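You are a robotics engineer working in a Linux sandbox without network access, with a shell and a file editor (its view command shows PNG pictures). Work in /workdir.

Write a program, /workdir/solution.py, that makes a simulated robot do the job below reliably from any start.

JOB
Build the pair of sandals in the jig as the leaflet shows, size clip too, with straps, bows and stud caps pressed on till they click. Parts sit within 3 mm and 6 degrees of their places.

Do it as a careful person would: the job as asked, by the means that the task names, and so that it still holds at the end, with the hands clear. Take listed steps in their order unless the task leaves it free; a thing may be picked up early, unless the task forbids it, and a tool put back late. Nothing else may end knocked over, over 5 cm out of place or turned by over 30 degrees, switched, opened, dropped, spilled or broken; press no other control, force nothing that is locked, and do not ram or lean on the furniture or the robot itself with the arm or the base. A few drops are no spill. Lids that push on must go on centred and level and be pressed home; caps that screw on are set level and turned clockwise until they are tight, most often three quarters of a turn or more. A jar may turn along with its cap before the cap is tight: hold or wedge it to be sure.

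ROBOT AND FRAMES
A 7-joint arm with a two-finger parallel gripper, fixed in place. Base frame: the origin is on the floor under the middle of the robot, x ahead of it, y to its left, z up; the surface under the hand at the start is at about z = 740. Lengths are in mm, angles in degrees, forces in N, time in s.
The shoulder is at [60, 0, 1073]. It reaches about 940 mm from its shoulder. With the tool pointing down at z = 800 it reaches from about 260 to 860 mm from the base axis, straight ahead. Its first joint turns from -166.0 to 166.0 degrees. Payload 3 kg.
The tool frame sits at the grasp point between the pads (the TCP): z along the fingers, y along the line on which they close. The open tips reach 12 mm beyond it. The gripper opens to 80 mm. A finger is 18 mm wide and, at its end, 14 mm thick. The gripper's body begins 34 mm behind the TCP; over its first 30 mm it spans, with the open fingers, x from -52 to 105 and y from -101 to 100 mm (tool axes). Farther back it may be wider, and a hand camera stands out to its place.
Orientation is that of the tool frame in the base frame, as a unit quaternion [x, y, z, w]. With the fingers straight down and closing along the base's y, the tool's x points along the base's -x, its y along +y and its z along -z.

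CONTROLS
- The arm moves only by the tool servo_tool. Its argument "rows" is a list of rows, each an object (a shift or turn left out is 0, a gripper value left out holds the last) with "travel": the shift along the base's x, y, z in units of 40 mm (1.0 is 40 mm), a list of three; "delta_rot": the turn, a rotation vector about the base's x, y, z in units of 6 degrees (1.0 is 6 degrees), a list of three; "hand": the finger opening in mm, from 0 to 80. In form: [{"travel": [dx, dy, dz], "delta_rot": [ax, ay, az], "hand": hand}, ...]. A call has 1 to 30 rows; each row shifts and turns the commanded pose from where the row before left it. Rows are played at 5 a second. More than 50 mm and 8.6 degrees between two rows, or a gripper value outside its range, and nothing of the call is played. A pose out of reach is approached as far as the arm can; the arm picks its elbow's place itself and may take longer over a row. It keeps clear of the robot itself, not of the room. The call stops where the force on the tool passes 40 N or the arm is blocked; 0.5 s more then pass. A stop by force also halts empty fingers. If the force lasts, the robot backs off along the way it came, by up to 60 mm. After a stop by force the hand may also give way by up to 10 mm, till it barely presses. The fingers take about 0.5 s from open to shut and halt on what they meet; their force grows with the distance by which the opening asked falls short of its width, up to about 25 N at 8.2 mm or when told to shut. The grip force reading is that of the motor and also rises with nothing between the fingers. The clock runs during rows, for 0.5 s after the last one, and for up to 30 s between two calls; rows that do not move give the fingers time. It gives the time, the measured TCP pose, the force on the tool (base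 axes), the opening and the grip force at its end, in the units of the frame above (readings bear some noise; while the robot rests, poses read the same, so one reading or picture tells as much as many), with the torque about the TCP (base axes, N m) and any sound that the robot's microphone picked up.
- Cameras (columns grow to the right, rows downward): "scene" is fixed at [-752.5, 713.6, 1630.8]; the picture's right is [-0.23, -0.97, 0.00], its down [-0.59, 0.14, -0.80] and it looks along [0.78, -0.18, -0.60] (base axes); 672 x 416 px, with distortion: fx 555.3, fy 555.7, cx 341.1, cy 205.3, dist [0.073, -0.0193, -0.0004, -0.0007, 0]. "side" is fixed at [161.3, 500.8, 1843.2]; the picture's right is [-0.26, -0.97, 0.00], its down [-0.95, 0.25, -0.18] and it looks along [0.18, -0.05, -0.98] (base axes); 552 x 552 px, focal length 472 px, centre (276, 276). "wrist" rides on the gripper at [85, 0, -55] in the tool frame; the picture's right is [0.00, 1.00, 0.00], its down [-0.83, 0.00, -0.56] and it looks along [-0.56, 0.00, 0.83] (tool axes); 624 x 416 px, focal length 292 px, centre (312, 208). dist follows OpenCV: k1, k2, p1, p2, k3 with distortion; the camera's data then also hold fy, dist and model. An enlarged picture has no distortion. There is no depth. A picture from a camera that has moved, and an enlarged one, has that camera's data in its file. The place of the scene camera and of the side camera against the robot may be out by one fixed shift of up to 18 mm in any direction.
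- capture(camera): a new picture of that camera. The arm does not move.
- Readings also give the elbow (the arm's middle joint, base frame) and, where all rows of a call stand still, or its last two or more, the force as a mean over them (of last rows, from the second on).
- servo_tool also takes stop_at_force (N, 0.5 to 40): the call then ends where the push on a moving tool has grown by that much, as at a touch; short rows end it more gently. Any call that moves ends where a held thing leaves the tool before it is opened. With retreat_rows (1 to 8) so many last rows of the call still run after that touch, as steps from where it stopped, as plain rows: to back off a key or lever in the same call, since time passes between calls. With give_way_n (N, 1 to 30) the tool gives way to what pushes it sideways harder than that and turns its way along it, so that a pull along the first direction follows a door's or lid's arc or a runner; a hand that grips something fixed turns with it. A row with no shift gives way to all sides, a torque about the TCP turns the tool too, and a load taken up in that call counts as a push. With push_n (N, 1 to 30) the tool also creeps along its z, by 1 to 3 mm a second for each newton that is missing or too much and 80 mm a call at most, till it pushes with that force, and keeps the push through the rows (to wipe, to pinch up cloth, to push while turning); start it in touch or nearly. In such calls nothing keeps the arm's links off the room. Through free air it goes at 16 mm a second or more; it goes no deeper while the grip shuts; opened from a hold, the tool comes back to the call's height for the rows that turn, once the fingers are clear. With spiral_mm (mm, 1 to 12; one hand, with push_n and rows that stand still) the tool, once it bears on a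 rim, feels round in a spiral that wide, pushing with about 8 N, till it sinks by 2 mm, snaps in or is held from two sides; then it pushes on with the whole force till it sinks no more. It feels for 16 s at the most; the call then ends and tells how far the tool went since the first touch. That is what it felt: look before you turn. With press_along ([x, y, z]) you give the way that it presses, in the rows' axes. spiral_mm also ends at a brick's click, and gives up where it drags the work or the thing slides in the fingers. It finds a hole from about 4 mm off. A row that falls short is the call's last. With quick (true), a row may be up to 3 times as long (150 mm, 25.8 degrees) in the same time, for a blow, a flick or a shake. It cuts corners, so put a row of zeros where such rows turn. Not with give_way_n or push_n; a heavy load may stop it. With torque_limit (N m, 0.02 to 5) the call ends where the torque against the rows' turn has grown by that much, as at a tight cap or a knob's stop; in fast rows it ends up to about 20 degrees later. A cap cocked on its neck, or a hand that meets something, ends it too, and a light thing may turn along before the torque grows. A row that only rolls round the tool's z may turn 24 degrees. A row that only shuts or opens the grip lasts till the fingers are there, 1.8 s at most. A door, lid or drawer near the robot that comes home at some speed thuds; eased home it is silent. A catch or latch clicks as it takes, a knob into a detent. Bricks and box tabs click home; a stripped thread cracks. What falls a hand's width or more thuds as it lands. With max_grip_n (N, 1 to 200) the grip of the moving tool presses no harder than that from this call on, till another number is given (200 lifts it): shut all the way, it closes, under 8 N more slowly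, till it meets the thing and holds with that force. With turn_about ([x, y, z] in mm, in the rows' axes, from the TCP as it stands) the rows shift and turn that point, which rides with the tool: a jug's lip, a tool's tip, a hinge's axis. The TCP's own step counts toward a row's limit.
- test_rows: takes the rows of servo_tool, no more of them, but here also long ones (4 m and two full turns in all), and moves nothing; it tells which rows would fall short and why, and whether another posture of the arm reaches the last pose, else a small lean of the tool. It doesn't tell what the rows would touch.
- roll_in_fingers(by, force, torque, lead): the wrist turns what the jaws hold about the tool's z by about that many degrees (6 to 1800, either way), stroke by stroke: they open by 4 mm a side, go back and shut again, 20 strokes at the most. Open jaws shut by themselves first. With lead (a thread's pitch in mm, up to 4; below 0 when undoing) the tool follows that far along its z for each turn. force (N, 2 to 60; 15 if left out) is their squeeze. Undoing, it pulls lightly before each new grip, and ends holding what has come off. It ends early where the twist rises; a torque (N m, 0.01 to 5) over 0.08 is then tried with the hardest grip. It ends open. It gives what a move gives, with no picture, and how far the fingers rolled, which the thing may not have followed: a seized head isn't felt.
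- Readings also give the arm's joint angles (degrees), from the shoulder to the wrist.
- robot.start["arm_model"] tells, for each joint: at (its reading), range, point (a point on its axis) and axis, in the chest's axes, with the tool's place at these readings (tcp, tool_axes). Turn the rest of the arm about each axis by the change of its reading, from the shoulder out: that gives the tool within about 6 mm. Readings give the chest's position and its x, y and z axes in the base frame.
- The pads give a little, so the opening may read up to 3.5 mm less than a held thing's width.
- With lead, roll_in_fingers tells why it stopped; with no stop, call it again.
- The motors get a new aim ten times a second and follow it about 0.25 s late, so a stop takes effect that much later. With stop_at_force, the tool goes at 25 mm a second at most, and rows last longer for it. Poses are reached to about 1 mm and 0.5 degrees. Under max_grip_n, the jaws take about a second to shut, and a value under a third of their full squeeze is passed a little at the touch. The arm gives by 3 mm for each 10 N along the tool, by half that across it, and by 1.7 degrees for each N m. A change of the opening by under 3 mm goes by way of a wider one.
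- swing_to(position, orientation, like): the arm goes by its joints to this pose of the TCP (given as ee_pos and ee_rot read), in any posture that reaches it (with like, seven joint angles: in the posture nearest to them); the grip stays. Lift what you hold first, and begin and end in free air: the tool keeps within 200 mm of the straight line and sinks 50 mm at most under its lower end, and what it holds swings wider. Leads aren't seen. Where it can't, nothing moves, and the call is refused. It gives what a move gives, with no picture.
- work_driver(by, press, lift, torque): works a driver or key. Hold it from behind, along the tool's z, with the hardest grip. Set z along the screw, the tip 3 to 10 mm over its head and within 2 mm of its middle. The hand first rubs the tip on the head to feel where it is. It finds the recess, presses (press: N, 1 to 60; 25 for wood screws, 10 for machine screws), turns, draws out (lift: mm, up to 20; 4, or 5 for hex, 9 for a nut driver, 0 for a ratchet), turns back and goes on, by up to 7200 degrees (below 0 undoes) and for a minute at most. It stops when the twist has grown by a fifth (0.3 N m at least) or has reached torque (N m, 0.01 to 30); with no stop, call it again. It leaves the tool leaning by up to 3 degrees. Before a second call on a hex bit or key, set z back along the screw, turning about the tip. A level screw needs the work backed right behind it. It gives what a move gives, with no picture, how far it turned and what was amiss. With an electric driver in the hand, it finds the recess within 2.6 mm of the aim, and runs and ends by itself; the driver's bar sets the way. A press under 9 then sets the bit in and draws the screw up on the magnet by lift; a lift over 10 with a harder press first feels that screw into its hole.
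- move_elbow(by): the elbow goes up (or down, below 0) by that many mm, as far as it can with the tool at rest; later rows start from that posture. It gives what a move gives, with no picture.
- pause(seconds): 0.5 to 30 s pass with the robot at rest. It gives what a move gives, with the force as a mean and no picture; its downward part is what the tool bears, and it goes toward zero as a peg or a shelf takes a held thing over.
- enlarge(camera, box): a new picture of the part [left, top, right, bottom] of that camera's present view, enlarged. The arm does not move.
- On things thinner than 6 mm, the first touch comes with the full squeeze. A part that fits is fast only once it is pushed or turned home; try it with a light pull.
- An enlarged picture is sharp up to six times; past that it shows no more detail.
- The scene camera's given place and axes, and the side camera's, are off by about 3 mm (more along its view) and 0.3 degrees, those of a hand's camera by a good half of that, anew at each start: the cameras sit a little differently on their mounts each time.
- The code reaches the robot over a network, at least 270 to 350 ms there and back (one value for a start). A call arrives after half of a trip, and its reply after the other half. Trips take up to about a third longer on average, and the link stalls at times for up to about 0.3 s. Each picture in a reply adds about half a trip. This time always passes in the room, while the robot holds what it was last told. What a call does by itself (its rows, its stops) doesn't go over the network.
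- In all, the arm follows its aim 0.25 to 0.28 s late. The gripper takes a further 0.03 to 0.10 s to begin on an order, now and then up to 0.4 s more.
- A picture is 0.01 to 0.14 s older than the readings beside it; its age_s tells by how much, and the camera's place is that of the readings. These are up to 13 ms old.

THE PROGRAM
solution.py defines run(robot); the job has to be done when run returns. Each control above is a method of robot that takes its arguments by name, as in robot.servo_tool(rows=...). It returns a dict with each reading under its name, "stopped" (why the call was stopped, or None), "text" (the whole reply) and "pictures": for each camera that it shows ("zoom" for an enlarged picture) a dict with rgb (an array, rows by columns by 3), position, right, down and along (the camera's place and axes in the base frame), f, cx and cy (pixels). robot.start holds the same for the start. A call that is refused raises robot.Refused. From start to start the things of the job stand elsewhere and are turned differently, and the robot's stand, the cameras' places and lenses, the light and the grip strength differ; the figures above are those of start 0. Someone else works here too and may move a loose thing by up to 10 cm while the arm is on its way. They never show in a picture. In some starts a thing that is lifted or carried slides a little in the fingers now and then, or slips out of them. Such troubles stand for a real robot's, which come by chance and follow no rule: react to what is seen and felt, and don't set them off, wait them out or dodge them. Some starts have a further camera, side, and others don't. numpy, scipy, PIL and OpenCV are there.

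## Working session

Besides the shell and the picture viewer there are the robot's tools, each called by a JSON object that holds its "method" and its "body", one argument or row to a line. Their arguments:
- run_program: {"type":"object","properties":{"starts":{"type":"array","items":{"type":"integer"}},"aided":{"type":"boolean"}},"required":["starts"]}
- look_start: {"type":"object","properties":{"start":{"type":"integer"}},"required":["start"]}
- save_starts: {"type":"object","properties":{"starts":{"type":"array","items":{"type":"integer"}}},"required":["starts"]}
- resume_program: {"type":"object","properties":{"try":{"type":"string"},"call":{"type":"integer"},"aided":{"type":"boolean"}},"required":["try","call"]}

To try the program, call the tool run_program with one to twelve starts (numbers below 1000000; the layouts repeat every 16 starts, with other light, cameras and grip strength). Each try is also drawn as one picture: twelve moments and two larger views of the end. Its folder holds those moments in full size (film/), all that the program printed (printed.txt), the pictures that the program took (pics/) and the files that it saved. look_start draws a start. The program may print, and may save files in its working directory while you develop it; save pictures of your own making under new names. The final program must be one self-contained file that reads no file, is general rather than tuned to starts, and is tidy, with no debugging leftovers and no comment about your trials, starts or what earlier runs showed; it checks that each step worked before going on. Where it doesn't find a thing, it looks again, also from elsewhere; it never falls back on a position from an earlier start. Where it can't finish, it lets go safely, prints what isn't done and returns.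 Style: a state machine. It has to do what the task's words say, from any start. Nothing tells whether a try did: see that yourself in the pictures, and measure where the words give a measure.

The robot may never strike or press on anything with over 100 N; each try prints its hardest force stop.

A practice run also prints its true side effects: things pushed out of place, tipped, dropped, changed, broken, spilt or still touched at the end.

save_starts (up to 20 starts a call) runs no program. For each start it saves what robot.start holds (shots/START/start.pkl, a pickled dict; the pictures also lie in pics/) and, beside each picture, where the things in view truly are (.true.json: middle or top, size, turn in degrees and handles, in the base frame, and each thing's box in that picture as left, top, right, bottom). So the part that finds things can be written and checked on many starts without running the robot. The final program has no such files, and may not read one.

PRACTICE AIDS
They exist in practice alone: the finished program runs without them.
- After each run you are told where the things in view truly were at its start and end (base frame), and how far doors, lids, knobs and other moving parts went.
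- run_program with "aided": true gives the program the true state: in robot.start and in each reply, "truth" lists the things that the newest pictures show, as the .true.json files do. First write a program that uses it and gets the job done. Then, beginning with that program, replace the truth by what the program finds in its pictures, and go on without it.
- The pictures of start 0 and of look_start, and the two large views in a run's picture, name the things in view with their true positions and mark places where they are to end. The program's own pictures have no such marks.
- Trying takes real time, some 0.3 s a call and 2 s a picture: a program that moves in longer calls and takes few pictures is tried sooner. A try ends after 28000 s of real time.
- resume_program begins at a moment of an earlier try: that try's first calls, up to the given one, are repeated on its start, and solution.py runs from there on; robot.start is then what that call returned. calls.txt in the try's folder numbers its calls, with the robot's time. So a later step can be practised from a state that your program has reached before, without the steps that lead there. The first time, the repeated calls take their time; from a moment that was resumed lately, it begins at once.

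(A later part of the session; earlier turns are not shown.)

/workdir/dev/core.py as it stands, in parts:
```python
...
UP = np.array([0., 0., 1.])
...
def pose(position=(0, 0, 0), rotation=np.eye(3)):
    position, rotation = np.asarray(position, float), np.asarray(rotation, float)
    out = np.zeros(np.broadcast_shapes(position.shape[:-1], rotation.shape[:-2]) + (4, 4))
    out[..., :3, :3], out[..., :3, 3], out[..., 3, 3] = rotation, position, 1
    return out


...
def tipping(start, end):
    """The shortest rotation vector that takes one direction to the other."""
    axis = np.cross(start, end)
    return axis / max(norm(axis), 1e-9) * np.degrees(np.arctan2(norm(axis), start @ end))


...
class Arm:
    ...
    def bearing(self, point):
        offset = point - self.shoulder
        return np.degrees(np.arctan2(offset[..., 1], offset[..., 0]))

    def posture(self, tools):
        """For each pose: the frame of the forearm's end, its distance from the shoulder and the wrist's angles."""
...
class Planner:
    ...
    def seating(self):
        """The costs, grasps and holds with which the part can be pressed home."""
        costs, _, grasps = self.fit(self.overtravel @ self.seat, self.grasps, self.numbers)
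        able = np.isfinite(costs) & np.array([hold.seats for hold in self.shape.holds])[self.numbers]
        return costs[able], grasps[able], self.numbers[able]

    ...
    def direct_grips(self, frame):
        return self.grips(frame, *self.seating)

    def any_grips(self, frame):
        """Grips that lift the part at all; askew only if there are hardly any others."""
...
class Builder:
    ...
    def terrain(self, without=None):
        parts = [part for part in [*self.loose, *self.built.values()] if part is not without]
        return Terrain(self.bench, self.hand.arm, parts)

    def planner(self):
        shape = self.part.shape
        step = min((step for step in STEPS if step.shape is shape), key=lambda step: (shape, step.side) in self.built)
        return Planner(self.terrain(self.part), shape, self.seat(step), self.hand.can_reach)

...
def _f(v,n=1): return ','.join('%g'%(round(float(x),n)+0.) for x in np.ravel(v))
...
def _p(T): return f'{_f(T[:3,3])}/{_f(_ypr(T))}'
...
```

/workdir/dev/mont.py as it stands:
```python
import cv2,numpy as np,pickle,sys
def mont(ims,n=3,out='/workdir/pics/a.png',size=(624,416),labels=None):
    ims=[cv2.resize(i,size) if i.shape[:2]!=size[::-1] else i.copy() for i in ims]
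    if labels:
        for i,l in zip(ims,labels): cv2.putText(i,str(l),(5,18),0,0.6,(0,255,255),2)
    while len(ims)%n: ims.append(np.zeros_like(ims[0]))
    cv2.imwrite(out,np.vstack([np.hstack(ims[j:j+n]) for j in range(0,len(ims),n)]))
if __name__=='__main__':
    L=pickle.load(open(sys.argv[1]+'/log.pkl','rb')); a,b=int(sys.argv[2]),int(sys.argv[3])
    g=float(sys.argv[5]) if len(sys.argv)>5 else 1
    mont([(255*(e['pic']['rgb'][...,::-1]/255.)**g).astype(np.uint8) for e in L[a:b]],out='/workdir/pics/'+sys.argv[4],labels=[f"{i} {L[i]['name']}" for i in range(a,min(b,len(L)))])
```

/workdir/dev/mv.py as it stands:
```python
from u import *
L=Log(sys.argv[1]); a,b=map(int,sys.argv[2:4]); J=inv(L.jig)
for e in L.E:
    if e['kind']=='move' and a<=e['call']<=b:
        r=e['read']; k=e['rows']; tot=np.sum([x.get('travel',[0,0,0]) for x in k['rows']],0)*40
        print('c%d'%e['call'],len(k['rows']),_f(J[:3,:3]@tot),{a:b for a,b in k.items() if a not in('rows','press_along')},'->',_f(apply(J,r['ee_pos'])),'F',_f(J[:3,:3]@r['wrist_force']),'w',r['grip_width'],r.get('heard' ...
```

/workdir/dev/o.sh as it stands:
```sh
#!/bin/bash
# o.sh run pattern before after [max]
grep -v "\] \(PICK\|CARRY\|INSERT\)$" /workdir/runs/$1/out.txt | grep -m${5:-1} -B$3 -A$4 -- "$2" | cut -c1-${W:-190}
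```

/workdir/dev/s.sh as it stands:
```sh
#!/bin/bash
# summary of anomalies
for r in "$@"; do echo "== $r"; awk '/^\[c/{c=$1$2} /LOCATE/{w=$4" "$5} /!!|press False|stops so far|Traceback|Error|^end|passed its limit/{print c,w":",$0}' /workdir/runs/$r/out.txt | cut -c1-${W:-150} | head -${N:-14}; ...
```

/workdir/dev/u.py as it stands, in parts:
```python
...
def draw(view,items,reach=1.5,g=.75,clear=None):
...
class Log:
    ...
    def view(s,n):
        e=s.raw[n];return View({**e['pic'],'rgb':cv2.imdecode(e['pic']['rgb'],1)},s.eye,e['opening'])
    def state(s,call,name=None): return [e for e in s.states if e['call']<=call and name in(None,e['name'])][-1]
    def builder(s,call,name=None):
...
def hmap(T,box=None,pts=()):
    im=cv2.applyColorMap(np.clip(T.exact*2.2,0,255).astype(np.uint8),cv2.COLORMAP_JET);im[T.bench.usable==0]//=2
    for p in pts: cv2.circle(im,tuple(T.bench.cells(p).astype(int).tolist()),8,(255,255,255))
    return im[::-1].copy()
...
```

{"method": "run_program", "body": {
  "starts": [24,25,26,27,28,29,31,39],
  "aided": true
}}

```text
start 24: the program ran to its end; ended at 1129 s after 649 calls; force stops 0; side effects: none; picture: runs/020_start24/film.png
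truly, at the start (base frame, mm): rubber outsole middle [598.0, 181.0, 772.0], turned -53.0 degrees; cork midsole middle [297.0, 488.0, 766.0], turned -45.0 degrees; pink footbed middle [706.0, 38.0, 762.0], turned -53.0 degrees; rubber outsole middle [361.0, 424.0, 772.0], turned -45.0 degrees; cork midsole middle [652.0, 110.0, 766.0], turned -53.0 degrees; pink footbed middle [233.0, 552.0, 762.0], turned -45.0 degrees; size clip middle [186.0, 449.0, 747.0], turned 161.0 degrees; heel strap middle [513.0, 681.0, 748.0], turned -39.0 degrees; instep strap middle [409.0, 610.0, 774.0], turned -46.0 degrees; toe strap middle [678.0, 454.0, 762.0], turned 62.0 degrees; pink bow middle [237.0, 392.0, 745.0], turned -103.0 degrees; gold stud cap middle [422.0, 215.0, 746.0], turned -25.0 degrees; heel strap middle [579.0, 555.0, 748.0], turned -145.0 degrees; instep strap middle [766.0, 227.0, 774.0], turned -47.0 degrees; toe strap middle [781.0, 346.0, 762.0], turned -85.0 degrees; pink bow middle [327.0, 302.0, 745.0], turned -89.0 degrees
truly, at the end (base frame, mm): rubber outsole middle [512.0, 395.0, 764.0], turned -45.0 degrees; cork midsole middle [512.0, 395.0, 765.0], turned -45.0 degrees; pink footbed middle [512.0, 395.0, 773.0], turned -45.0 degrees; rubber outsole middle [578.0, 326.0, 764.0], turned -44.0 degrees; cork midsole middle [577.0, 326.0, 765.0], turned -44.0 degrees; pink footbed middle [577.0, 326.0, 773.0], turned -44.0 degrees; size clip middle [458.0, 341.0, 810.0], turned -45.0 degrees; heel strap middle [539.0, 287.0, 788.0], turned -45.0 degrees; instep strap middle [510.0, 393.0, 790.0], turned -45.0 degrees; toe strap middle [536.0, 419.0, 784.0], turned 135.0 degrees; pink bow middle [602.0, 351.0, 808.0], turned 136.0 degrees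; gold stud cap middle [576.0, 325.0, 821.0], turned -20.0 degrees; heel strap middle [473.0, 355.0, 788.0], turned -44.0 degrees; instep strap middle [576.0, 325.0, 790.0], turned -44.0 degrees; toe strap middle [602.0, 351.0, 784.0], turned -44.0 degrees; pink bow middle [536.0, 419.0, 808.0], turned -45.0 degrees
Both sandals are built.

start 25: the program ran to its end; ended at 1296 s after 832 calls; force stops 0; side effects: none; picture: runs/020_start25/film.png
truly, at the start (base frame, mm): rubber outsole middle [418.0, 297.0, 772.0], turned -44.0 degrees; cork midsole middle [123.0, 594.0, 766.0], turned -38.0 degrees; pink footbed middle [549.0, 173.0, 762.0], turned -44.0 degrees; rubber outsole middle [194.0, 539.0, 772.0], turned -38.0 degrees; cork midsole middle [483.0, 235.0, 766.0], turned -44.0 degrees; pink footbed middle [52.0, 650.0, 762.0], turned -38.0 degrees; size clip middle [529.0, 509.0, 747.0], turned -172.0 degrees; heel strap middle [117.0, 812.0, 748.0], turned -14.0 degrees; instep strap middle [235.0, 698.0, 774.0], turned -45.0 degrees; toe strap middle [303.0, 770.0, 762.0], turned 169.0 degrees; pink bow middle [240.0, 370.0, 745.0], turned 17.0 degrees; gold stud cap middle [524.0, 562.0, 746.0], turned 51.0 degrees; heel strap middle [690.0, 443.0, 748.0], turned -132.0 degrees; instep strap middle [604.0, 321.0, 774.0], turned -43.0 degrees; toe strap middle [397.0, 150.0, 762.0], turned -91.0 degrees; pink bow middle [300.0, 234.0, 745.0], turned -152.0 degrees
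truly, at the end (base frame, mm): rubber outsole middle [333.0, 500.0, 764.0], turned -46.0 degrees; cork midsole middle [333.0, 500.0, 765.0], turned -46.0 degrees; pink footbed middle [333.0, 500.0, 773.0], turned -46.0 degrees; rubber outsole middle [402.0, 432.0, 764.0], turned -44.0 degrees; cork midsole middle [402.0, 432.0, 765.0], turned -44.0 degrees; pink footbed middle [402.0, 432.0, 773.0], turned -44.0 degrees; size clip middle [279.0, 447.0, 810.0], turned -46.0 degrees; heel strap middle [293.0, 462.0, 788.0], turned -46.0 degrees; instep strap middle [331.0, 499.0, 790.0], turned -46.0 degrees; toe strap middle [358.0, 525.0, 784.0], turned -46.0 degrees; pink bow middle [358.0, 525.0, 808.0], turned 134.0 degrees; gold stud cap middle [401.0, 430.0, 821.0], turned 49.0 degrees; heel strap middle [363.0, 392.0, 788.0], turned -45.0 degrees; instep strap middle [401.0, 430.0, 790.0], turned -45.0 degrees; toe strap middle [427.0, 457.0, 784.0], turned -44.0 degrees; pink bow middle [427.0, 457.0, 808.0], turned -44.0 degrees
Both sandals are built.

start 26: the program ran to its end; ended at 1115 s after 619 calls; force stops 0; side effects: none; picture: runs/020_start26/film.png
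truly, at the start (base frame, mm): rubber outsole middle [416.0, 359.0, 772.0], turned -40.0 degrees; cork midsole middle [102.0, 667.0, 766.0], turned -57.0 degrees; pink footbed middle [553.0, 243.0, 762.0], turned -40.0 degrees; rubber outsole middle [151.0, 591.0, 772.0], turned -57.0 degrees; cork midsole middle [484.0, 301.0, 766.0], turned -40.0 degrees; pink footbed middle [53.0, 742.0, 762.0], turned -57.0 degrees; size clip middle [266.0, 448.0, 747.0], turned -125.0 degrees; heel strap middle [269.0, 794.0, 756.0], turned -30.0 degrees; instep strap middle [235.0, 769.0, 774.0], turned -45.0 degrees; toe strap middle [353.0, 744.0, 762.0], turned 165.0 degrees; pink bow middle [294.0, 409.0, 745.0], turned 51.0 degrees; gold stud cap middle [214.0, 447.0, 746.0], turned 12.0 degrees; heel strap middle [677.0, 497.0, 748.0], turned 16.0 degrees; instep strap middle [619.0, 402.0, 774.0], turned -45.0 degrees; toe strap middle [737.0, 475.0, 762.0], turned -146.0 degrees; pink bow middle [530.0, 579.0, 745.0], turned 44.0 degrees
truly, at the end (base frame, mm): rubber outsole middle [334.0, 571.0, 764.0], turned -44.0 degrees; cork midsole middle [334.0, 572.0, 765.0], turned -44.0 degrees; pink footbed middle [334.0, 572.0, 773.0], turned -44.0 degrees; rubber outsole middle [400.0, 503.0, 764.0], turned -44.0 degrees; cork midsole middle [400.0, 503.0, 765.0], turned -44.0 degrees; pink footbed middle [400.0, 503.0, 773.0], turned -44.0 degrees; size clip middle [280.0, 518.0, 810.0], turned -44.0 degrees; heel strap middle [295.0, 532.0, 788.0], turned -44.0 degrees; instep strap middle [332.0, 570.0, 790.0], turned -44.0 degrees; toe strap middle [358.0, 597.0, 784.0], turned 135.0 degrees; pink bow middle [425.0, 528.0, 808.0], turned 136.0 degrees;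 gold stud cap middle [399.0, 502.0, 821.0], turned -5.0 degrees; heel strap middle [362.0, 464.0, 788.0], turned -44.0 degrees; instep strap middle [399.0, 502.0, 790.0], turned -44.0 degrees; toe strap middle [425.0, 528.0, 784.0], turned -45.0 degrees; pink bow middle [358.0, 597.0, 808.0], turned -46.0 degrees
Both sandals are built.

start 27: the program ran to its end; ended at 2095 s after 2528 calls; force stops 1, the hardest at 40 N; side effects: sandal button r is still touched; picture: runs/020_start27/film.png
truly, at the start (base frame, mm): rubber outsole middle [496.0, 303.0, 772.0], turned -50.0 degrees; cork midsole middle [160.0, 573.0, 766.0], turned -40.0 degrees; pink footbed middle [611.0, 164.0, 762.0], turned -50.0 degrees; rubber outsole middle [228.0, 515.0, 772.0], turned -40.0 degrees; cork midsole middle [553.0, 234.0, 766.0], turned -50.0 degrees; pink footbed middle [91.0, 632.0, 762.0], turned -40.0 degrees; size clip middle [248.0, 434.0, 747.0], turned 34.0 degrees; heel strap middle [418.0, 704.0, 748.0], turned -52.0 degrees; instep strap middle [306.0, 680.0, 774.0], turned -40.0 degrees; toe strap middle [510.0, 595.0, 762.0], turned -113.0 degrees; pink bow middle [381.0, 305.0, 745.0], turned 79.0 degrees; gold stud cap middle [576.0, 522.0, 746.0], turned 119.0 degrees; heel strap middle [754.0, 342.0, 748.0], turned 66.0 degrees; instep strap middle [657.0, 346.0, 774.0], turned -45.0 degrees; toe strap middle [636.0, 472.0, 762.0], turned 90.0 degrees; pink bow middle [328.0, 385.0, 745.0], turned 110.0 degrees
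truly, at the end (base frame, mm): rubber outsole middle [405.0, 501.0, 764.0], turned -45.0 degrees; cork midsole middle [405.0, 501.0, 765.0], turned -45.0 degrees; pink footbed middle [405.0, 501.0, 773.0], turned -45.0 degrees; rubber outsole middle [472.0, 432.0, 764.0], turned -45.0 degrees; cork midsole middle [472.0, 432.0, 765.0], turned -45.0 degrees; pink footbed middle [472.0, 432.0, 773.0], turned -45.0 degrees; size clip middle [248.0, 434.0, 747.0], turned 34.0 degrees; heel strap middle [366.0, 462.0, 788.0], turned -45.0 degrees; instep strap middle [403.0, 500.0, 790.0], turned -45.0 degrees; toe strap middle [430.0, 526.0, 784.0], turned -45.0 degrees; pink bow middle [497.0, 457.0, 808.0], turned -45.0 degrees; gold stud cap middle [403.0, 500.0, 821.0], turned 102.0 degrees; heel strap middle [433.0, 393.0, 788.0], turned -46.0 degrees; instep strap middle [470.0, 430.0, 790.0], turned -45.0 degrees; toe strap middle [497.0, 457.0, 784.0], turned -45.0 degrees; pink bow middle [430.0, 526.0, 808.0], turned 135.0 degrees
Not done: right stud cap, left size clip

start 28: the program ran to its end; ended at 1182 s after 685 calls; force stops 0; side effects: none; picture: runs/020_start28/film.png
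truly, at the start (base frame, mm): rubber outsole middle [551.0, 220.0, 772.0], turned -41.0 degrees; cork midsole middle [261.0, 533.0, 766.0], turned -43.0 degrees; pink footbed middle [687.0, 102.0, 762.0], turned -41.0 degrees; rubber outsole middle [326.0, 472.0, 772.0], turned -43.0 degrees; cork midsole middle [619.0, 161.0, 766.0], turned -41.0 degrees; pink footbed middle [195.0, 595.0, 762.0], turned -43.0 degrees; size clip middle [435.0, 234.0, 747.0], turned 144.0 degrees; heel strap middle [521.0, 597.0, 748.0], turned -15.0 degrees; instep strap middle [338.0, 656.0, 774.0], turned -46.0 degrees; toe strap middle [402.0, 699.0, 762.0], turned 83.0 degrees; pink bow middle [178.0, 437.0, 745.0], turned -112.0 degrees; gold stud cap middle [245.0, 366.0, 746.0], turned -176.0 degrees; heel strap middle [657.0, 442.0, 748.0], turned 179.0 degrees; instep strap middle [740.0, 264.0, 774.0], turned -46.0 degrees; toe strap middle [760.0, 379.0, 762.0], turned 118.0 degrees; pink bow middle [575.0, 546.0, 745.0], turned 85.0 degrees
truly, at the end (base frame, mm): rubber outsole middle [476.0, 430.0, 764.0], turned -44.0 degrees; cork midsole middle [476.0, 430.0, 765.0], turned -44.0 degrees; pink footbed middle [476.0, 430.0, 773.0], turned -44.0 degrees; rubber outsole middle [543.0, 361.0, 764.0], turned -45.0 degrees; cork midsole middle [544.0, 362.0, 765.0], turned -44.0 degrees; pink footbed middle [544.0, 362.0, 773.0], turned -44.0 degrees; size clip middle [422.0, 376.0, 810.0], turned -44.0 degrees; heel strap middle [437.0, 391.0, 788.0], turned -44.0 degrees; instep strap middle [474.0, 429.0, 790.0], turned -44.0 degrees; toe strap middle [500.0, 455.0, 784.0], turned 136.0 degrees; pink bow middle [568.0, 387.0, 808.0], turned 135.0 degrees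; gold stud cap middle [474.0, 429.0, 821.0], turned -6.0 degrees; heel strap middle [505.0, 322.0, 788.0], turned -44.0 degrees; instep strap middle [542.0, 360.0, 790.0], turned -44.0 degrees; toe strap middle [568.0, 387.0, 784.0], turned 136.0 degrees; pink bow middle [500.0, 455.0, 808.0], turned 135.0 degrees
Both sandals are built.

start 29: the program ran to its end; ended at 513 s after 262 calls; force stops 0; side effects: none; picture: runs/020_start29/film.png
truly, at the start (base frame, mm): rubber outsole middle [512.0, 214.0, 772.0], turned -49.0 degrees; cork midsole middle [202.0, 517.0, 766.0], turned -43.0 degrees; pink footbed middle [630.0, 78.0, 762.0], turned -49.0 degrees; rubber outsole middle [267.0, 455.0, 772.0], turned -43.0 degrees; cork midsole middle [571.0, 146.0, 766.0], turned -49.0 degrees; pink footbed middle [136.0, 578.0, 762.0], turned -43.0 degrees; size clip middle [560.0, 519.0, 747.0], turned 4.0 degrees; heel strap middle [303.0, 737.0, 748.0], turned -44.0 degrees; instep strap middle [311.0, 626.0, 774.0], turned -40.0 degrees; toe strap middle [404.0, 714.0, 762.0], turned 11.0 degrees; pink bow middle [368.0, 214.0, 745.0], turned 41.0 degrees; gold stud cap middle [515.0, 507.0, 746.0], turned -29.0 degrees; heel strap middle [313.0, 372.0, 755.0], turned 169.0 degrees; instep strap middle [684.0, 302.0, 774.0], turned -35.0 degrees; toe strap middle [406.0, 157.0, 762.0], turned 143.0 degrees; pink bow middle [140.0, 384.0, 745.0], turned -125.0 degrees
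truly, at the end (base frame, mm): rubber outsole middle [404.0, 429.0, 764.0], turned -45.0 degrees; cork midsole middle [201.0, 517.0, 766.0], turned -43.0 degrees; pink footbed middle [630.0, 78.0, 762.0], turned -49.0 degrees; rubber outsole middle [468.0, 365.0, 766.0], turned -41.0 degrees; cork midsole middle [571.0, 146.0, 766.0], turned -49.0 degrees; pink footbed middle [135.0, 578.0, 762.0], turned -43.0 degrees; size clip middle [560.0, 519.0, 747.0], turned 4.0 degrees; heel strap middle [303.0, 737.0, 748.0], turned -44.0 degrees; instep strap middle [311.0, 626.0, 774.0], turned -40.0 degrees; toe strap middle [404.0, 714.0, 762.0], turned 11.0 degrees; pink bow middle [368.0, 214.0, 745.0], turned 41.0 degrees; gold stud cap middle [515.0, 507.0, 746.0], turned -29.0 degrees; heel strap middle [306.0, 271.0, 748.0], turned 140.0 degrees; instep strap middle [684.0, 302.0, 774.0], turned -35.0 degrees; toe strap middle [406.0, 157.0, 762.0], turned 143.0 degrees; pink bow middle [140.0, 384.0, 745.0], turned -125.0 degrees
Not done: right outsole, left midsole, right midsole, left footbed, right footbed, left toe strap, right toe strap, left instep strap, right instep strap, left heel strap, right heel strap, left bow, right bow, left stud cap, right stud cap, left size clip

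start 31: the program ran to its end; ended at 2918 s after 1606 calls; force stops 0; side effects: none; picture: runs/020_start31/film.png
truly, at the start (base frame, mm): rubber outsole middle [524.0, 241.0, 772.0], turned -41.0 degrees; cork midsole middle [219.0, 544.0, 766.0], turned -36.0 degrees; pink footbed middle [660.0, 123.0, 762.0], turned -41.0 degrees; rubber outsole middle [291.0, 491.0, 772.0], turned -36.0 degrees; cork midsole middle [592.0, 182.0, 766.0], turned -41.0 degrees; pink footbed middle [146.0, 597.0, 762.0], turned -36.0 degrees; size clip middle [354.0, 270.0, 747.0], turned -143.0 degrees; heel strap middle [384.0, 721.0, 748.0], turned 78.0 degrees; instep strap middle [345.0, 648.0, 774.0], turned -44.0 degrees; toe strap middle [304.0, 788.0, 762.0], turned -127.0 degrees; pink bow middle [335.0, 333.0, 745.0], turned -127.0 degrees; gold stud cap middle [130.0, 462.0, 746.0], turned 32.0 degrees; heel strap middle [600.0, 358.0, 756.0], turned 139.0 degrees; instep strap middle [721.0, 331.0, 774.0], turned -27.0 degrees; toe strap middle [605.0, 500.0, 762.0], turned 161.0 degrees; pink bow middle [387.0, 242.0, 745.0], turned -140.0 degrees
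truly, at the end (base frame, mm): rubber outsole middle [439.0, 465.0, 764.0], turned -45.0 degrees; cork midsole middle [439.0, 466.0, 765.0], turned -45.0 degrees; pink footbed middle [439.0, 466.0, 773.0], turned -45.0 degrees; rubber outsole middle [507.0, 398.0, 764.0], turned -45.0 degrees; cork midsole middle [507.0, 398.0, 765.0], turned -45.0 degrees; pink footbed middle [507.0, 398.0, 773.0], turned -45.0 degrees; size clip middle [354.0, 270.0, 747.0], turned -143.0 degrees; heel strap middle [468.0, 359.0, 788.0], turned -45.0 degrees; instep strap middle [437.0, 464.0, 790.0], turned -45.0 degrees; toe strap middle [532.0, 423.0, 784.0], turned -44.0 degrees; pink bow middle [464.0, 490.0, 808.0], turned -46.0 degrees; gold stud cap middle [437.0, 464.0, 820.0], turned -12.0 degrees; heel strap middle [399.0, 427.0, 788.0], turned -46.0 degrees; instep strap middle [506.0, 397.0, 790.0], turned -45.0 degrees; toe strap middle [464.0, 490.0, 784.0], turned 135.0 degrees; pink bow middle [532.0, 423.0, 808.0], turned -45.0 degrees
Not done: right stud cap, left size clip, a part that came loose and did not click again

start 39: the program ran to its end; ended at 1200 s after 689 calls; force stops 1, the hardest at 40 N; side effects: none; picture: runs/020_start39/film.png
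truly, at the start (base frame, mm): rubber outsole middle [505.0, 224.0, 772.0], turned -46.0 degrees; cork midsole middle [182.0, 532.0, 766.0], turned -49.0 degrees; pink footbed middle [629.0, 94.0, 762.0], turned -46.0 degrees; rubber outsole middle [241.0, 465.0, 772.0], turned -49.0 degrees; cork midsole middle [567.0, 159.0, 766.0], turned -46.0 degrees; pink footbed middle [123.0, 600.0, 762.0], turned -49.0 degrees; size clip middle [535.0, 511.0, 747.0], turned 95.0 degrees; heel strap middle [303.0, 750.0, 748.0], turned 49.0 degrees; instep strap middle [318.0, 614.0, 774.0], turned -42.0 degrees; toe strap middle [396.0, 739.0, 762.0], turned 63.0 degrees; pink bow middle [330.0, 287.0, 745.0], turned -64.0 degrees; gold stud cap middle [69.0, 471.0, 746.0], turned 121.0 degrees; heel strap middle [836.0, 247.0, 748.0], turned 114.0 degrees; instep strap middle [671.0, 279.0, 774.0], turned -49.0 degrees; toe strap middle [793.0, 315.0, 762.0], turned 122.0 degrees; pink bow middle [248.0, 329.0, 745.0], turned -159.0 degrees
truly, at the end (base frame, mm): rubber outsole middle [405.0, 429.0, 764.0], turned -45.0 degrees; cork midsole middle [404.0, 429.0, 765.0], turned -45.0 degrees; pink footbed middle [404.0, 429.0, 773.0], turned -45.0 degrees; rubber outsole middle [472.0, 363.0, 764.0], turned -45.0 degrees; cork midsole middle [472.0, 363.0, 765.0], turned -45.0 degrees; pink footbed middle [472.0, 363.0, 773.0], turned -45.0 degrees; size clip middle [351.0, 375.0, 810.0], turned -44.0 degrees; heel strap middle [365.0, 390.0, 788.0], turned -45.0 degrees; instep strap middle [403.0, 428.0, 790.0], turned -45.0 degrees; toe strap middle [429.0, 454.0, 784.0], turned 136.0 degrees; pink bow middle [429.0, 454.0, 808.0], turned -44.0 degrees; gold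 stud cap middle [471.0, 362.0, 821.0], turned 77.0 degrees; heel strap middle [433.0, 324.0, 788.0], turned -46.0 degrees; instep strap middle [471.0, 362.0, 790.0], turned -45.0 degrees; toe strap middle [497.0, 388.0, 784.0], turned -45.0 degrees; pink bow middle [497.0, 388.0, 808.0], turned -45.0 degrees
Both sandals are built.
```

```bash
cd /workdir && W=140 N=12 dev/s.sh 020_start24 020_start25 020_start26 020_start27 020_start28 020_start29 020_start31 020_start39
```

```text
== 020_start24
[c648v168] left size: !! Both sandals are built.
[c648v168] left size: end 859s calls 649
== 020_start25
[c831v191] left size: !! Both sandals are built.
[c831v191] left size: end 1029s calls 832
== 020_start26
[c618v171] left size: !! Both sandals are built.
[c618v171] left size: end 841s calls 619
== 020_start27
[c99v34] right outsole:     c102 {'stopped in row 9': 'the force on the tool passed its limit at 40 N (the readings are from after the stop)
[c601v162] right stud: !! The stud cap has moved.
[c611v163] right stud: !! The stud cap is not where it was seen.
[c736v188] right stud: !! lay_down: the arm fell short
[c780v189] right stud: !! lay_down: the arm fell short
[c825v190] right stud: !! lay_down: the arm fell short
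[c870v191] right stud: !! lay_down: the arm fell short
[c915v192] right stud: !! lay_down: the arm fell short
[c960v193] right stud: !! lay_down: the arm fell short
[c1005v194] right stud: !! lay_down: the arm fell short
[c1050v195] right stud: !! lay_down: the arm fell short
[c1095v196] right stud: !! lay_down: the arm fell short
== 020_start28
[c684v171] left size: !! Both sandals are built.
[c684v171] left size: end 931s calls 685
== 020_start29
[c134v41] right outsole: !! carry: the part slipped from the fingers
[c165v55] right outsole: !! There is no way to grip the outsole as it lies.
[c171v58] right outsole: !! There is no way to grip the outsole as it lies.
[c177v61] right outsole: !! There is no way to grip the outsole as it lies.
[c183v64] right outsole: !! There is no way to grip the outsole as it lies.
[c189v67] right outsole: !! There is no way to grip the outsole as it lies.
[c195v70] right outsole: !! There is no way to grip the outsole as it lies.
[c201v73] right outsole: !! There is no way to grip the outsole as it lies.
[c207v76] right outsole: !! There is no way to grip the outsole as it lies.
[c213v79] right outsole: !! There is no way to grip the outsole as it lies.
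[c219v82] right outsole: !! There is no way to grip the outsole as it lies.
[c225v85] right outsole: !! There is no way to grip the outsole as it lies.
== 020_start31
[c67v26] left outsole:   press False 0-0 aim -0.9,-1.6,7/0.2,0.3,0.1 end -1,-1.3,1.7/0.4,-0.2,0.2
[c80v28] left outsole: !! The left outsole is not in its place.
[c610v159] left stud:   !! press_on toe  -2,-0.1,51.4 9-1
[c610v159] left stud:   !! press_on inst 0.6,0.6,42.1 9-1
[c610v159] left stud: !! press_again: something is in the way
[c652v169] left stud: !! press_again: something is in the way
[c677v179] left stud: !! press_again: something is in the way
[c702v189] left stud: !! press_again: something is in the way
[c727v199] left stud: !! press_again: something is in the way
[c752v209] left stud: !! press_again: something is in the way
[c777v219] left stud: !! press_again: something is in the way
[c802v229] left stud: !! press_again: something is in the way
== 020_start39
[c386v113] left heel:     c395 {'stopped in row 1': 'the force on the tool passed its limit at 40 N (the readings are from after the stop); 
[c667v175] left size:   press False 10-0 aim 0.4,-0.2,14.5/0.2,0.1,-0.1 end 1.3,-0.7,8.4/0.2,0.1,-0.1
[c688v181] left size: !! Both sandals are built.
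[c688v181] left size: end 866s calls 689
```

```bash
cd /workdir && dev/o.sh 020_start31 "press_on toe" 8 8; cd dev; python3 mv.py 020_start31 596 632 | cut -c1-150
```

```text
[c575 v151] LOCATE left stud cap | stud cap try 0 794s
  -> stud -264.7,-221.3,0.5/40.5,-0.1,0.1  stud:0.87 size:0.40 
  grip cost 5 spin 90 pad 0,9 lean 5 strain 0  1s
    c602 spiral [-1.5, -0.5, -4.1] snap, pop F 1.6,-2.8,4.4 w 12.7
  press True 9-1 aim 0.1,-0.8,8.2/-0.2,0,0 end 1.3,0.3,0/-0.1,0.2,0.3
[c605 v157] VERIFY
  seen footL 0.78 -0.9,-0.5,0/0.1,-0.1,-0.3 | stud 0.86 -0.3,-0.2,0.4/-0.8,0.5,-1
[c610 v159] PRESS_AGAIN
  !! press_on toe  -2,-0.1,51.4 9-1
  !! press_on inst 0.6,0.6,42.1 9-1
!! press_again: something is in the way
[c630 v159] RECOVER
[c631 v159] SURVEY
  size(29,-199,8) stud(324,-194,6)t90 
[c652 v169] PRESS_AGAIN
!! press_again: something is in the way
[c655 v169] RECOVER
c597 14 216.4,219.3,79.6 {} -> -46.6,-2.7,110 F -0.6,-0.4,-0.5 w 12.8   M -0.03,0.03,0 t 1065.5
c598 3 -1.4,1.4,-6 {'stop_at_force': 6} -> -48.2,-0.9,104.8 F -0.8,-0.2,0.2 w 12.8   M 0.01,0.03,-0.03 t 1067.0
c600 2 0.7,-0.7,-9 {} -> -47.9,-0.7,96 F 0.8,0.3,-0.4 w 12.8   M -0.05,0.01,-0.01 t 1068.9
c601 14 0,0,-12 {'stop_at_force': 2.4} -> -47.5,-0.2,92.1 F 0.9,0.5,0.6 w 12.8  STOP M 0.01,0.03,-0.01 t 1070.8
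c602 3 0,0,0 {'push_n': 4, 'spiral_mm': 3, 'stop_at_force': 20} -> -48.3,-1.4,87.8 F 3.1,-0.8,4.4 w 12.7 snap, pop  M -0.03,-0.1,-0.01 t 1088.3
c603 2 0.5,-0.1,1.8 {} -> -49.1,-1.8,87.9 F 2.2,-0.2,1.3 w 12.7   M -0.08,-0.06,-0.02 t 1089.6
c604 2 0,0,0 {} -> -49.3,-1.6,87.9 F -0.3,0.3,0 w 23.7   M 0.01,0,-0.01 t 1091.1
c605 4 0,0,30 {} -> -49.3,-0.6,119 F -0.1,-0.2,0.4 w 23.7   M -0.01,-0.01,0.01 t 1092.8
c606 4 -62.2,-39.5,54.1 {} -> -110.1,-41.1,171.6 F 1,-0.1,-0.4 w 23.7   M 0.01,0,-0.01 t 1094.5
c607 2 0,0,0 {} -> -109.9,-41,171.5 F -0.3,0,0.2 w 80.1   M -0.02,-0.01,0.03 t 1096.2
c609 7 142.8,118.8,1.8 {} -> 31.1,77.3,173.1 F -0.8,0.4,0.5 w 80.1   M -0.01,0.01,0 t 1099.0
c611 2 0,0,0 {} -> 31,77.6,173.5 F -0.6,0.3,-0.4 w 37.2   M -0.03,-0.01,0.01 t 1101.3
c612 9 17.7,-43.2,-64.9 {} -> 48.8,36.3,109.1 F -0.8,-0.1,0.1 w 37.2   M -0.04,-0.01,0.01 t 1104.0
c613 6 -0.7,-2.2,-24 {'stop_at_force': 6} -> 48.7,32.9,86.1 F 0.8,1.1,2.4 w 37.1   M -0.04,0.01,0.03 t 1106.1
c614 2 0,1.4,-1 {} -> 48.3,33.2,85.4 F 0.2,-3.3,6.9 w 37.5   M -0.24,0.01,0.03 t 1107.3
c615 2 0,1.4,-1 {} -> 48.5,33.7,85.8 F 0.1,-4.7,8.3 w 37.9   M -0.28,0.01,0.02 t 1108.6
c616 2 -0.7,0.7,-1 {} -> 48.1,34.7,85.5 F 2.1,-6.3,9.9 w 37.9   M -0.4,-0.04,0.06 t 1109.9
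c617 21 0,0,-20 {'stop_at_force': 2.4} -> 48,34.6,85.8 F -0.7,-3.1,3.6 w 37.6  STOP M -0.17,0.03,-0.02 t 1111.3
c618 6 0,0,0 {'push_n': 6} -> 47.7,35.2,85.9 F 1.3,-1.8,6.4 w 37.5   M -0.21,-0.07,0.09 t 1113.3
c619 2 0.2,-0.3,2.6 {} -> 46.8,35.6,86.6 F 0.3,-0.3,-0.9 w 37.5   M -0.01,-0.01,0.01 t 1114.7
c620 4 0,0,30 {} -> 46.2,35,115.8 F 0.1,0.2,-1.2 w 37.5   M -0.03,-0.04,-0.03 t 1116.3
c621 2 0,0,0 {} -> 46.2,35.4,117.2 F 0.1,0.7,0.2 w 22.1   M -0.02,0.02,0 t 1117.8
c622 3 1.4,-38.2,-7.9 {} -> 48.1,-2.4,108 F 0.5,-0.4,0.4 w 22.1   M -0.02,-0.02,-0.02 t 1119.3
c623 4 0,0,-11 {'stop_at_force': 6} -> 47.8,-2.3,97.4 F 1.1,0,-0.4 w 22.1   M 0,-0.01,0.01 t 1121.0
c624 2 0.7,-0.7,-1 {} -> 48.8,-3.4,97.1 F 0,0,-0.8 w 22.1   M 0.01,0,-0.02 t 1122.3
c625 2 -0.7,0.7,0 {} -> 48,-2.8,97.3 F -0.5,-0.1,-0.6 w 22.1   M 0,0.01,0 t 1123.6
c626 21 0,0,-20 {'stop_at_force': 2.4} -> 48.7,-2.1,76.6 F 0.5,0.2,0.6 w 22.1   M -0.01,-0.01,0 t 1128.7
c627 4 0,0,30 {} -> 48.8,-2.2,106.5 F -0.5,0.6,-0.2 w 22.1   M 0.02,0.01,0.03 t 1130.4
c628 2 0,0,0 {} -> 48.7,-2.2,106.4 F -0.6,0,-0.1 w 37.2   M 0.04,0.04,0.01 t 1131.8
c629 7 -95.5,37.5,10 {} -> -47.2,34.9,116.9 F 1,0.7,0.7 w 37.2   M 0,0,-0.02 t 1134.3
c630 8 0,-0.1,-32 {'stop_at_force': 6} -> -46.6,35.1,97.2 F 0.1,0.9,1.2 w 37.2  STOP M -0.05,-0.02,-0.02 t 1136.3
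c631 8 0,0.1,40 {'stop_at_force': 20} -> -45.7,34.9,136.6 F 0.4,0.3,-0.1 w 37.2   M -0.01,0.02,-0.02 t 1139.0
c632 17 -243.9,-178.7,133.4 {} -> -291,-144.8,271.4 F 0.2,-0.5,0.5 w 37.2   M 0,0,0 t 1143.3
```

```bash
cd /workdir && grep -v "\] \(PICK\|CARRY\|INSERT\)$" runs/020_start27/out.txt | grep -m1 -B3 -A90 "The stud cap has moved" | cut -c1-170 | uniq -c -w 14 | head -40; grep -h "test_rows" runs/020_start{24,25,27,28}/out.txt | sed 's/[-0-9.]\+/N/g' | sort | uniq -c | sort -rn | head -5
```

```text
      1 [c595 v159] LOCATE right stud cap | stud cap try 0 736s
      1   -> stud 126.2,-206.2,0.4/45.9,0,0.1  stud:0.86 size:0.48 TRUTH d=21.4,268,75 yaw 102.0 tilt 0
      1   grip cost 6 spin 90 pad 0,9 lean 5 strain 1  1s
      1 !! The stud cap has moved.
      1 [c611 v163] LOCATE right stud cap | stud cap try 1 753s
      1 !! The stud cap is not where it was seen.
      1   -> stud 126.2,-206.2,0.4/45.9,0,0.1  stud:0.00 size:0.00 TRUTH d=21.3,268,75 yaw 102.0 tilt 0
      1 [c619 v166] SURVEY
      1   size(-111,-158,7) stud(217,-224,5)t90 
      1 [c639 v176] LOCATE right stud cap | stud cap try 3 786s
      1   -> stud 217.2,-224.8,0.4/47.3,0,0.1  stud:0.85 size:0.44 TRUTH d=-29.9,345.6,74.9 yaw 102.0 tilt 0
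      1   grip cost 6 spin 90 pad 0,9 lean 5 strain 1  1s
      1   v180 in hand 0.85/0.89 moved -0.2,0.3,-0.3/0,-0.1,0 w 13.3 TRUTH d=-30,346.4,59.3 yaw 102.0 tilt 0
      4     test_rows row 2, 3, 4, 5, 6, 7, 8, 9, 10, 11, 12, 13 (row 2: joint 7 at its end (1 is at the shoulder); short by 18.0 mm and 11.0 
      1 [c661 v181] LAY_DOWN
      1   v181 in hand 0.86/0.89 moved 0,0,0/0,0,0 w 13.3 TRUTH d=-30.1,346.4,59.3 yaw 102.0 tilt 0
     41     test_rows row 2, 3, 4, 5, 6, 7, 8, 9, 10, 11, 12, 13 (row 2: joint 7 at its end (1 is at the shoulder); short by 31.0 mm and 10.0 
      1   v182 in hand 0.87/0.89 moved 0,0,0.1/0,0,0 w 13.3 TRUTH d=-30.1,346.2,61 yaw 102.0 tilt 0
      1 [c711 v183] LOCATE right stud cap | stud cap try 4 857s
      1   -> stud 216.3,-224,0.7/42.8,0,0.1  stud:0.94 size:0.48 TRUTH d=-29.8,344.4,74.6 yaw 102.0 tilt 0
      1   grip cost 6 spin 90 pad 0,9 lean 5 strain 1  2s
      1   v187 in hand 0.82/0.86 moved -0.2,0.3,-0.3/0,-0.1,0.1 w 13.0 TRUTH d=-30,344.9,58.1 yaw 102.0 tilt 0
      4     test_rows row 1, 2, 3, 4, 5, 6, 7, 8, 9, 10, 11, 12, 13 (row 1: joint 7 at its end (1 is at the shoulder); short by 89.0 mm and 0.
      1 [c736 v188] LAY_DOWN
      1   v188 in hand 0.82/0.86 moved 0,0,0/0,0,0 w 13.0 TRUTH d=-30,344.8,58.1 yaw 102.0 tilt 0
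     23     test_rows row 1, 2, 3, 4, 5, 6, 7, 8, 9, 10, 11, 12, 13 (row 1: joint 7 at its end (1 is at the shoulder); short by 14.0 mm and 0.
   1207     test_rows row N, N, N, N, N, N, N, N, N, N, N, N (row N: joint N, N at its end (N is at the shoulder); short by N mm and N
    130     test_rows row N, N, N, N, N, N, N, N, N, N, N, N (row N: joint N at its end (N is at the shoulder); short by N mm and N 
     81     test_rows row N, N, N, N, N, N, N, N, N, N, N, N (row N: joint N at its end (N is at the shoulder); short by N mm and N d
     70     test_rows row N, N, N, N, N, N, N, N, N, N (row N: joint N, N at its end (N is at the shoulder); short by N mm and N degre
     54     test_rows row N, N, N, N, N, N, N, N, N, N, N (row N: joint N, N at its end (N is at the shoulder); short by N mm and N d
```

```bash
cd /workdir/dev && cat > jq.py <<'E'
from u import *
L=Log(sys.argv[1]); a,b=map(int,sys.argv[2:4]); last=None
for e in L.E:
    if e['kind']=='move' and a<=e['call']<=b:
        r=e['read']; q=np.array(r['joint angles'])
        if last is not None and abs(q-last).max()<float(sys.argv[4]): continue
        last=q; F=pose(r['ee_pos'],Rotation.from_quat(r['ee_rot']).as_matrix()); P=L.arm.posture(F)
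        print(e['call'],L.state(e['call']-1)['name'],'q',_f(q,0),'bearing %.0f roll %.0f flex %.0f twist %.0f span %.0f lean %.0f'%(L.arm.bearing(F[:3,3]),P.roll,P.flex,P.twist,P.span,norm(tipping(-UP,F[:3,2]))),'elbow',_f(r['elbow'],0))
E
python3 jq.py 020_start27 570 790 25; python3 -c "
from u import *
print(Log('020_start27').start['arm_model']['range'])
for r in (24,25,26,27,28,31,39):
    L=Log('020_start%d'%r); print(r,[int(e['read']['joint angles'][2]) for e in L.E if e['kind']=='move'][:480:30])
"; for r in 24 25 28; do grep -h "test_rows" ../runs/020_start$r/out.txt | sed 's/.*(row/(row/' | cut -c1-70| sed -n '1p;20p;50p;90p'; done
```

```text
573 PICK q 33,58,6,67,-6,56,-6 bearing 37 roll -9 flex 56 twist 0 span 676 lean 0 elbow 316,174,1174
584 CARRY q 47,30,9,110,-5,46,14 bearing 56 roll 10 flex 46 twist 1 span 541 lean 5 elbow 210,178,1306
594 VERIFY q 35,34,15,95,-10,52,-36 bearing 48 roll -43 flex 51 twist 0 span 595 lean 0 elbow 247,157,1292
596 LOCATE q 39,9,8,149,-4,22,15 bearing 48 roll 13 flex 22 twist 0 span 352 lean 0 elbow 152,90,1373
600 LOCATE q 42,19,-8,133,6,28,63 bearing 33 roll 68 flex 28 twist 0 span 433 lean 0 elbow 203,112,1345
605 PICK q 3,13,26,154,-29,12,-113 bearing 35 roll -132 flex 10 twist 2 span 319 lean 4 elbow 200,45,1366
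606 PICK q -1,13,28,156,-39,9,-146 bearing 36 roll -171 flex 6 twist 4 span 298 lean 5 elbow 204,35,1366
612 LOCATE q 12,10,10,146,-3,25,-12 bearing 22 roll -14 flex 25 twist 1 span 370 lean 0 elbow 190,39,1368
615 LOCATE q 30,12,18,143,-8,26,20 bearing 50 roll 14 flex 26 twist 0 span 384 lean 0 elbow 168,96,1366
617 LOCATE q 28,34,13,106,-24,69,-17 bearing 35 roll -22 flex 67 twist 16 span 553 lean 30 elbow 270,128,1290
620 SURVEY q 52,20,31,103,2,76,37 bearing 83 roll 31 flex 77 twist 11 span 570 lean 20 elbow 133,165,1349
622 SURVEY q 36,-3,24,129,6,73,12 bearing 62 roll 13 flex 73 twist 5 span 456 lean 20 elbow 91,62,1392
626 SURVEY q 12,9,1,114,-11,74,-27 bearing 9 roll -27 flex 74 twist 11 span 521 lean 20 elbow 188,31,1373
628 SURVEY q 18,46,1,55,-7,92,-26 bearing 16 roll -26 flex 92 twist 7 span 698 lean 15 elbow 329,90,1232
632 SURVEY q 30,21,8,95,-4,74,-5 bearing 37 roll -7 flex 74 twist 2 span 596 lean 10 elbow 222,108,1339
636 SURVEY q 56,49,15,52,-6,94,23 bearing 65 roll 19 flex 94 twist 5 span 702 lean 15 elbow 205,252,1220
640 LOCATE q 13,11,-3,147,1,23,-13 bearing 10 roll -12 flex 23 twist 0 span 365 lean 0 elbow 200,28,1368
644 LOCATE q 23,24,4,127,-24,38,-46 bearing 24 roll -47 flex 38 twist 22 span 465 lean 15 elbow 244,84,1327
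649 PICK q 54,14,-26,152,21,13,111 bearing 23 roll 131 flex 12 twist 7 span 332 lean 3 elbow 176,98,1361
650 PICK q 97,30,-62,151,72,27,119 bearing 22 roll -195 flex 7 twist 5 span 306 lean 5 elbow 108,198,1327
704 LAY_DOWN q 75,16,-44,153,29,18,-28 bearing 22 roll 0 flex 15 twist 11 span 322 lean 3 elbow 150,124,1359
705 LAY_DOWN q 62,14,-34,154,10,17,-75 bearing 23 roll -56 flex 18 twist 15 span 328 lean 5 elbow 166,105,1364
712 LOCATE q 61,17,-49,142,28,30,-34 bearing 9 roll -14 flex 26 twist 0 span 383 lean 0 elbow 186,99,1359
715 LOCATE q 84,16,-44,142,24,28,-3 bearing 37 roll 14 flex 26 twist 0 span 386 lean 0 elbow 132,138,1361
717 LOCATE q 60,44,-37,104,10,66,-39 bearing 22 roll -21 flex 67 twist 16 span 565 lean 30 elbow 236,207,1254
722 PICK q 100,39,-66,146,66,36,100 bearing 23 roll -207 flex 15 twist 8 span 340 lean 2 elbow 94,234,1298
724 PICK q 105,53,-65,147,92,44,116 bearing 23 roll -219 flex 3 twist 14 span 332 lean 5 elbow 63,283,1237
[[-164.0, 164.0], [-99.0, 99.0], [-164.0, 164.0], [6.0, 174.0], [-164.0, 164.0], [-33.0, 179.0], [-209.0, 119.0]]
24 [0, -1, 3, 14, 1, 13, 25, 14, 12, -3, 7, 22, 13, 8]
25 [0, -8, -8, -15, -15, -14, 26, 16, -7, -8, 1, 9, -1, -10, -15, -15]
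26 [-9, -28, -25, -40, -27, -31, -25, -13, -16, -17, 6, -5, 5, 8]
27 [0, 9, 12, -1, 14, 22, 23, 16, 11, 1, 42, 26, 8, 12, -48, -114]
28 [1, -15, -14, -12, -37, -10, -22, -11, -11, -10, 13, -7, -8, 2, -7, 2]
31 [1, 2, 4, 5, 6, 5, 20, 31, 13, 14, 25, 18, 16, 18, 33, 28]
39 [1, -8, -1, 3, 0, -1, 2, 14, 19, 10, 45, 49, 42, 34, 53]
(row 3: the arm would meet the robot's body; short by 18.0 mm and 19.0
(row 3: joint 7 at its end (1 is at the shoulder); short by 19.0 mm an
(row 2: the arm would meet the robot's body; short by 7.0 mm and 9.0 d
(row 3: the arm would meet the robot's body; short by 23.0 mm and 17.0
```

```bash
cd /workdir && dev/o.sh 020_start29 "slipped" 4 12; cd dev; python3 mv.py 020_start29 132 140 | cut -c1-140; python3 mv.py 020_start27 100 105| cut -c1-140; python3 mv.py 020_start39 392 396| cut -c1-140; python3 - <<'E'
from u import *
L=Log('020_start29'); b=L.builder(165,'PICK'); p=b.part
print(_p(b.bench.to_jig@p.frame)); P=b.planner(); print(len(P.seating[0]),len(P.direct_grips(p.frame)),len(P.any_grips(p.frame)))
mont([hmap(b.terrain(p))[100:330,200:500]]+[draw(L.view(n),[(p.shape,p.frame)]) for n in (52,53,54)],2,size=(600,400))
E
```

```text
[c115 v37] LOCATE right outsole | outsole try 0 202s
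  -> outsR -163,-76.6,19.9/1.9,0.2,-0.1  outsL:0.50 outsR:0.77 
  grip cost 6 spin 90 pad -1,11 lean 5 strain 0  1s
    c137 {'stopped in row 10': 'the held thing left the tool; the commanded pose is now the measured one'} F -0.5,-1,0.5 w 0.1
!! carry: the part slipped from the fingers
[c137 v42] RECOVER
[c138 v42] SURVEY
  outsR(43,-1,26) midsR(270,-83,25) midsL(-253,-82,25) footL(360,-90,21) footR(-343,-86,21) heel(-6,-181,8)t49 heel(-337,145,8)t49 toe (-250,201,22) toe (146,-192,22) inst(240,107,34) inst(-
[c159 v52] LOCATE right outsole | outsole try 2 262s
  -> outsR 42.1,1.8,14.2/4.3,0.1,4.3  outsL:0.51 outsR:0.82 
  grip None VIA 0s
!! There is no way to grip the outsole as it lies.
[c165 v55] LOCATE right outsole | outsole try 3 272s
  -> outsR 41.9,1.8,14.3/4.3,0.1,5.1  outsL:0.53 outsR:0.82 
  grip None VIA 0s
!! There is no way to grip the outsole as it lies.
[c171 v58] LOCATE right outsole | outsole try 4 281s
c132 3 0,0,-1 {'stop_at_force': 5} -> -163.2,-97.3,36.5 F -0.1,0.1,-0.4 w 59.9   M -0.01,-0.01,-0.01 t 252.8
c133 3 0,0,0 {} -> -163.1,-97.2,36.4 F 0.2,-0.4,0 w 49.4   M 0.05,-0.02,0 t 254.5
c134 7 0,0,16 {'stop_at_force': 14} -> -163.5,-96.7,51.4 F -0.2,0.5,-1.3 w 49.4   M -0.06,0.02,0.01 t 256.8
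c137 10 211.4,78.5,21 {} -> 47.4,-18.5,71.9 F 0.4,-1.1,0.5 w 0.1  STOP M 0,-0.01,0.02 t 261.6
c138 8 0,-0.1,40 {'stop_at_force': 20} -> 47.1,-18.8,112.9 F -1.5,-0.2,-0.5 w 0.1   M -0.02,0.04,-0.02 t 264.3
c139 13 -337.8,-124.9,157 {} -> -289.5,-142.7,269.2 F 0.4,-0.1,-0.3 w 0.1   M 0.01,0.04,0 t 267.8
c140 2 0,0,0 {} -> -289.5,-142.7,269.3 F -0.6,-0.6,-0.4 w 79.8   M -0.01,0.04,0 t 269.4
c101 2 -0.7,0.7,-8 {} -> 49.7,-18,35 F 0.6,-0.4,-0.4 w 49.4   M -0.04,0.01,-0.01 t 187.2
c102 13 0,0,-11 {'stop_at_force': 6} -> 50,-17.9,27.2 F 0.8,0.1,0.4 w 49.3  STOP M -0.04,0.05,-0.01 t 189.8
c103 2 0,0,0 {} -> 50,-17.9,27.2 F 0.4,-1.1,0.3 w 60.3   M 0,0.01,0.01 t 191.3
c104 4 0,0,30 {} -> 49.8,-18.4,57.5 F -0.7,-0.7,0.1 w 60.3   M -0.02,0.02,0.01 t 192.9
c105 7 -67.8,-16.8,116.1 {} -> -18.5,-34.5,173.4 F -0.1,0.3,0.7 w 60.3   M -0.02,0.02,0.01 t 195.2
c393 8 0,0,-27 {'stop_at_force': 6} -> -340.1,156.8,37.3 F -0.2,1.1,1.1 w 58.3   M 0.01,0.04,-0.03 t 696.0
c394 4 0,0,-3 {'stop_at_force': 5} -> -340.1,156.9,35.1 F 0.6,-0.4,0.5 w 58.3   M -0.02,-0.01,0.03 t 697.7
c395 3 0,0,0 {} -> -339.8,156.8,36.2 F -0.2,-0.2,0.6 w 47.5  STOP M 0.03,0.01,-0.01 t 698.7
c396 7 0,0,16 {'stop_at_force': 14} -> -339.5,156.8,52.3 F 0.1,0.7,0.1 w 48.0   M -0.01,-0.01,-0.01 t 701.0
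42.1,1.8,14.2/4.3,0.1,4.3
71 0 0
```

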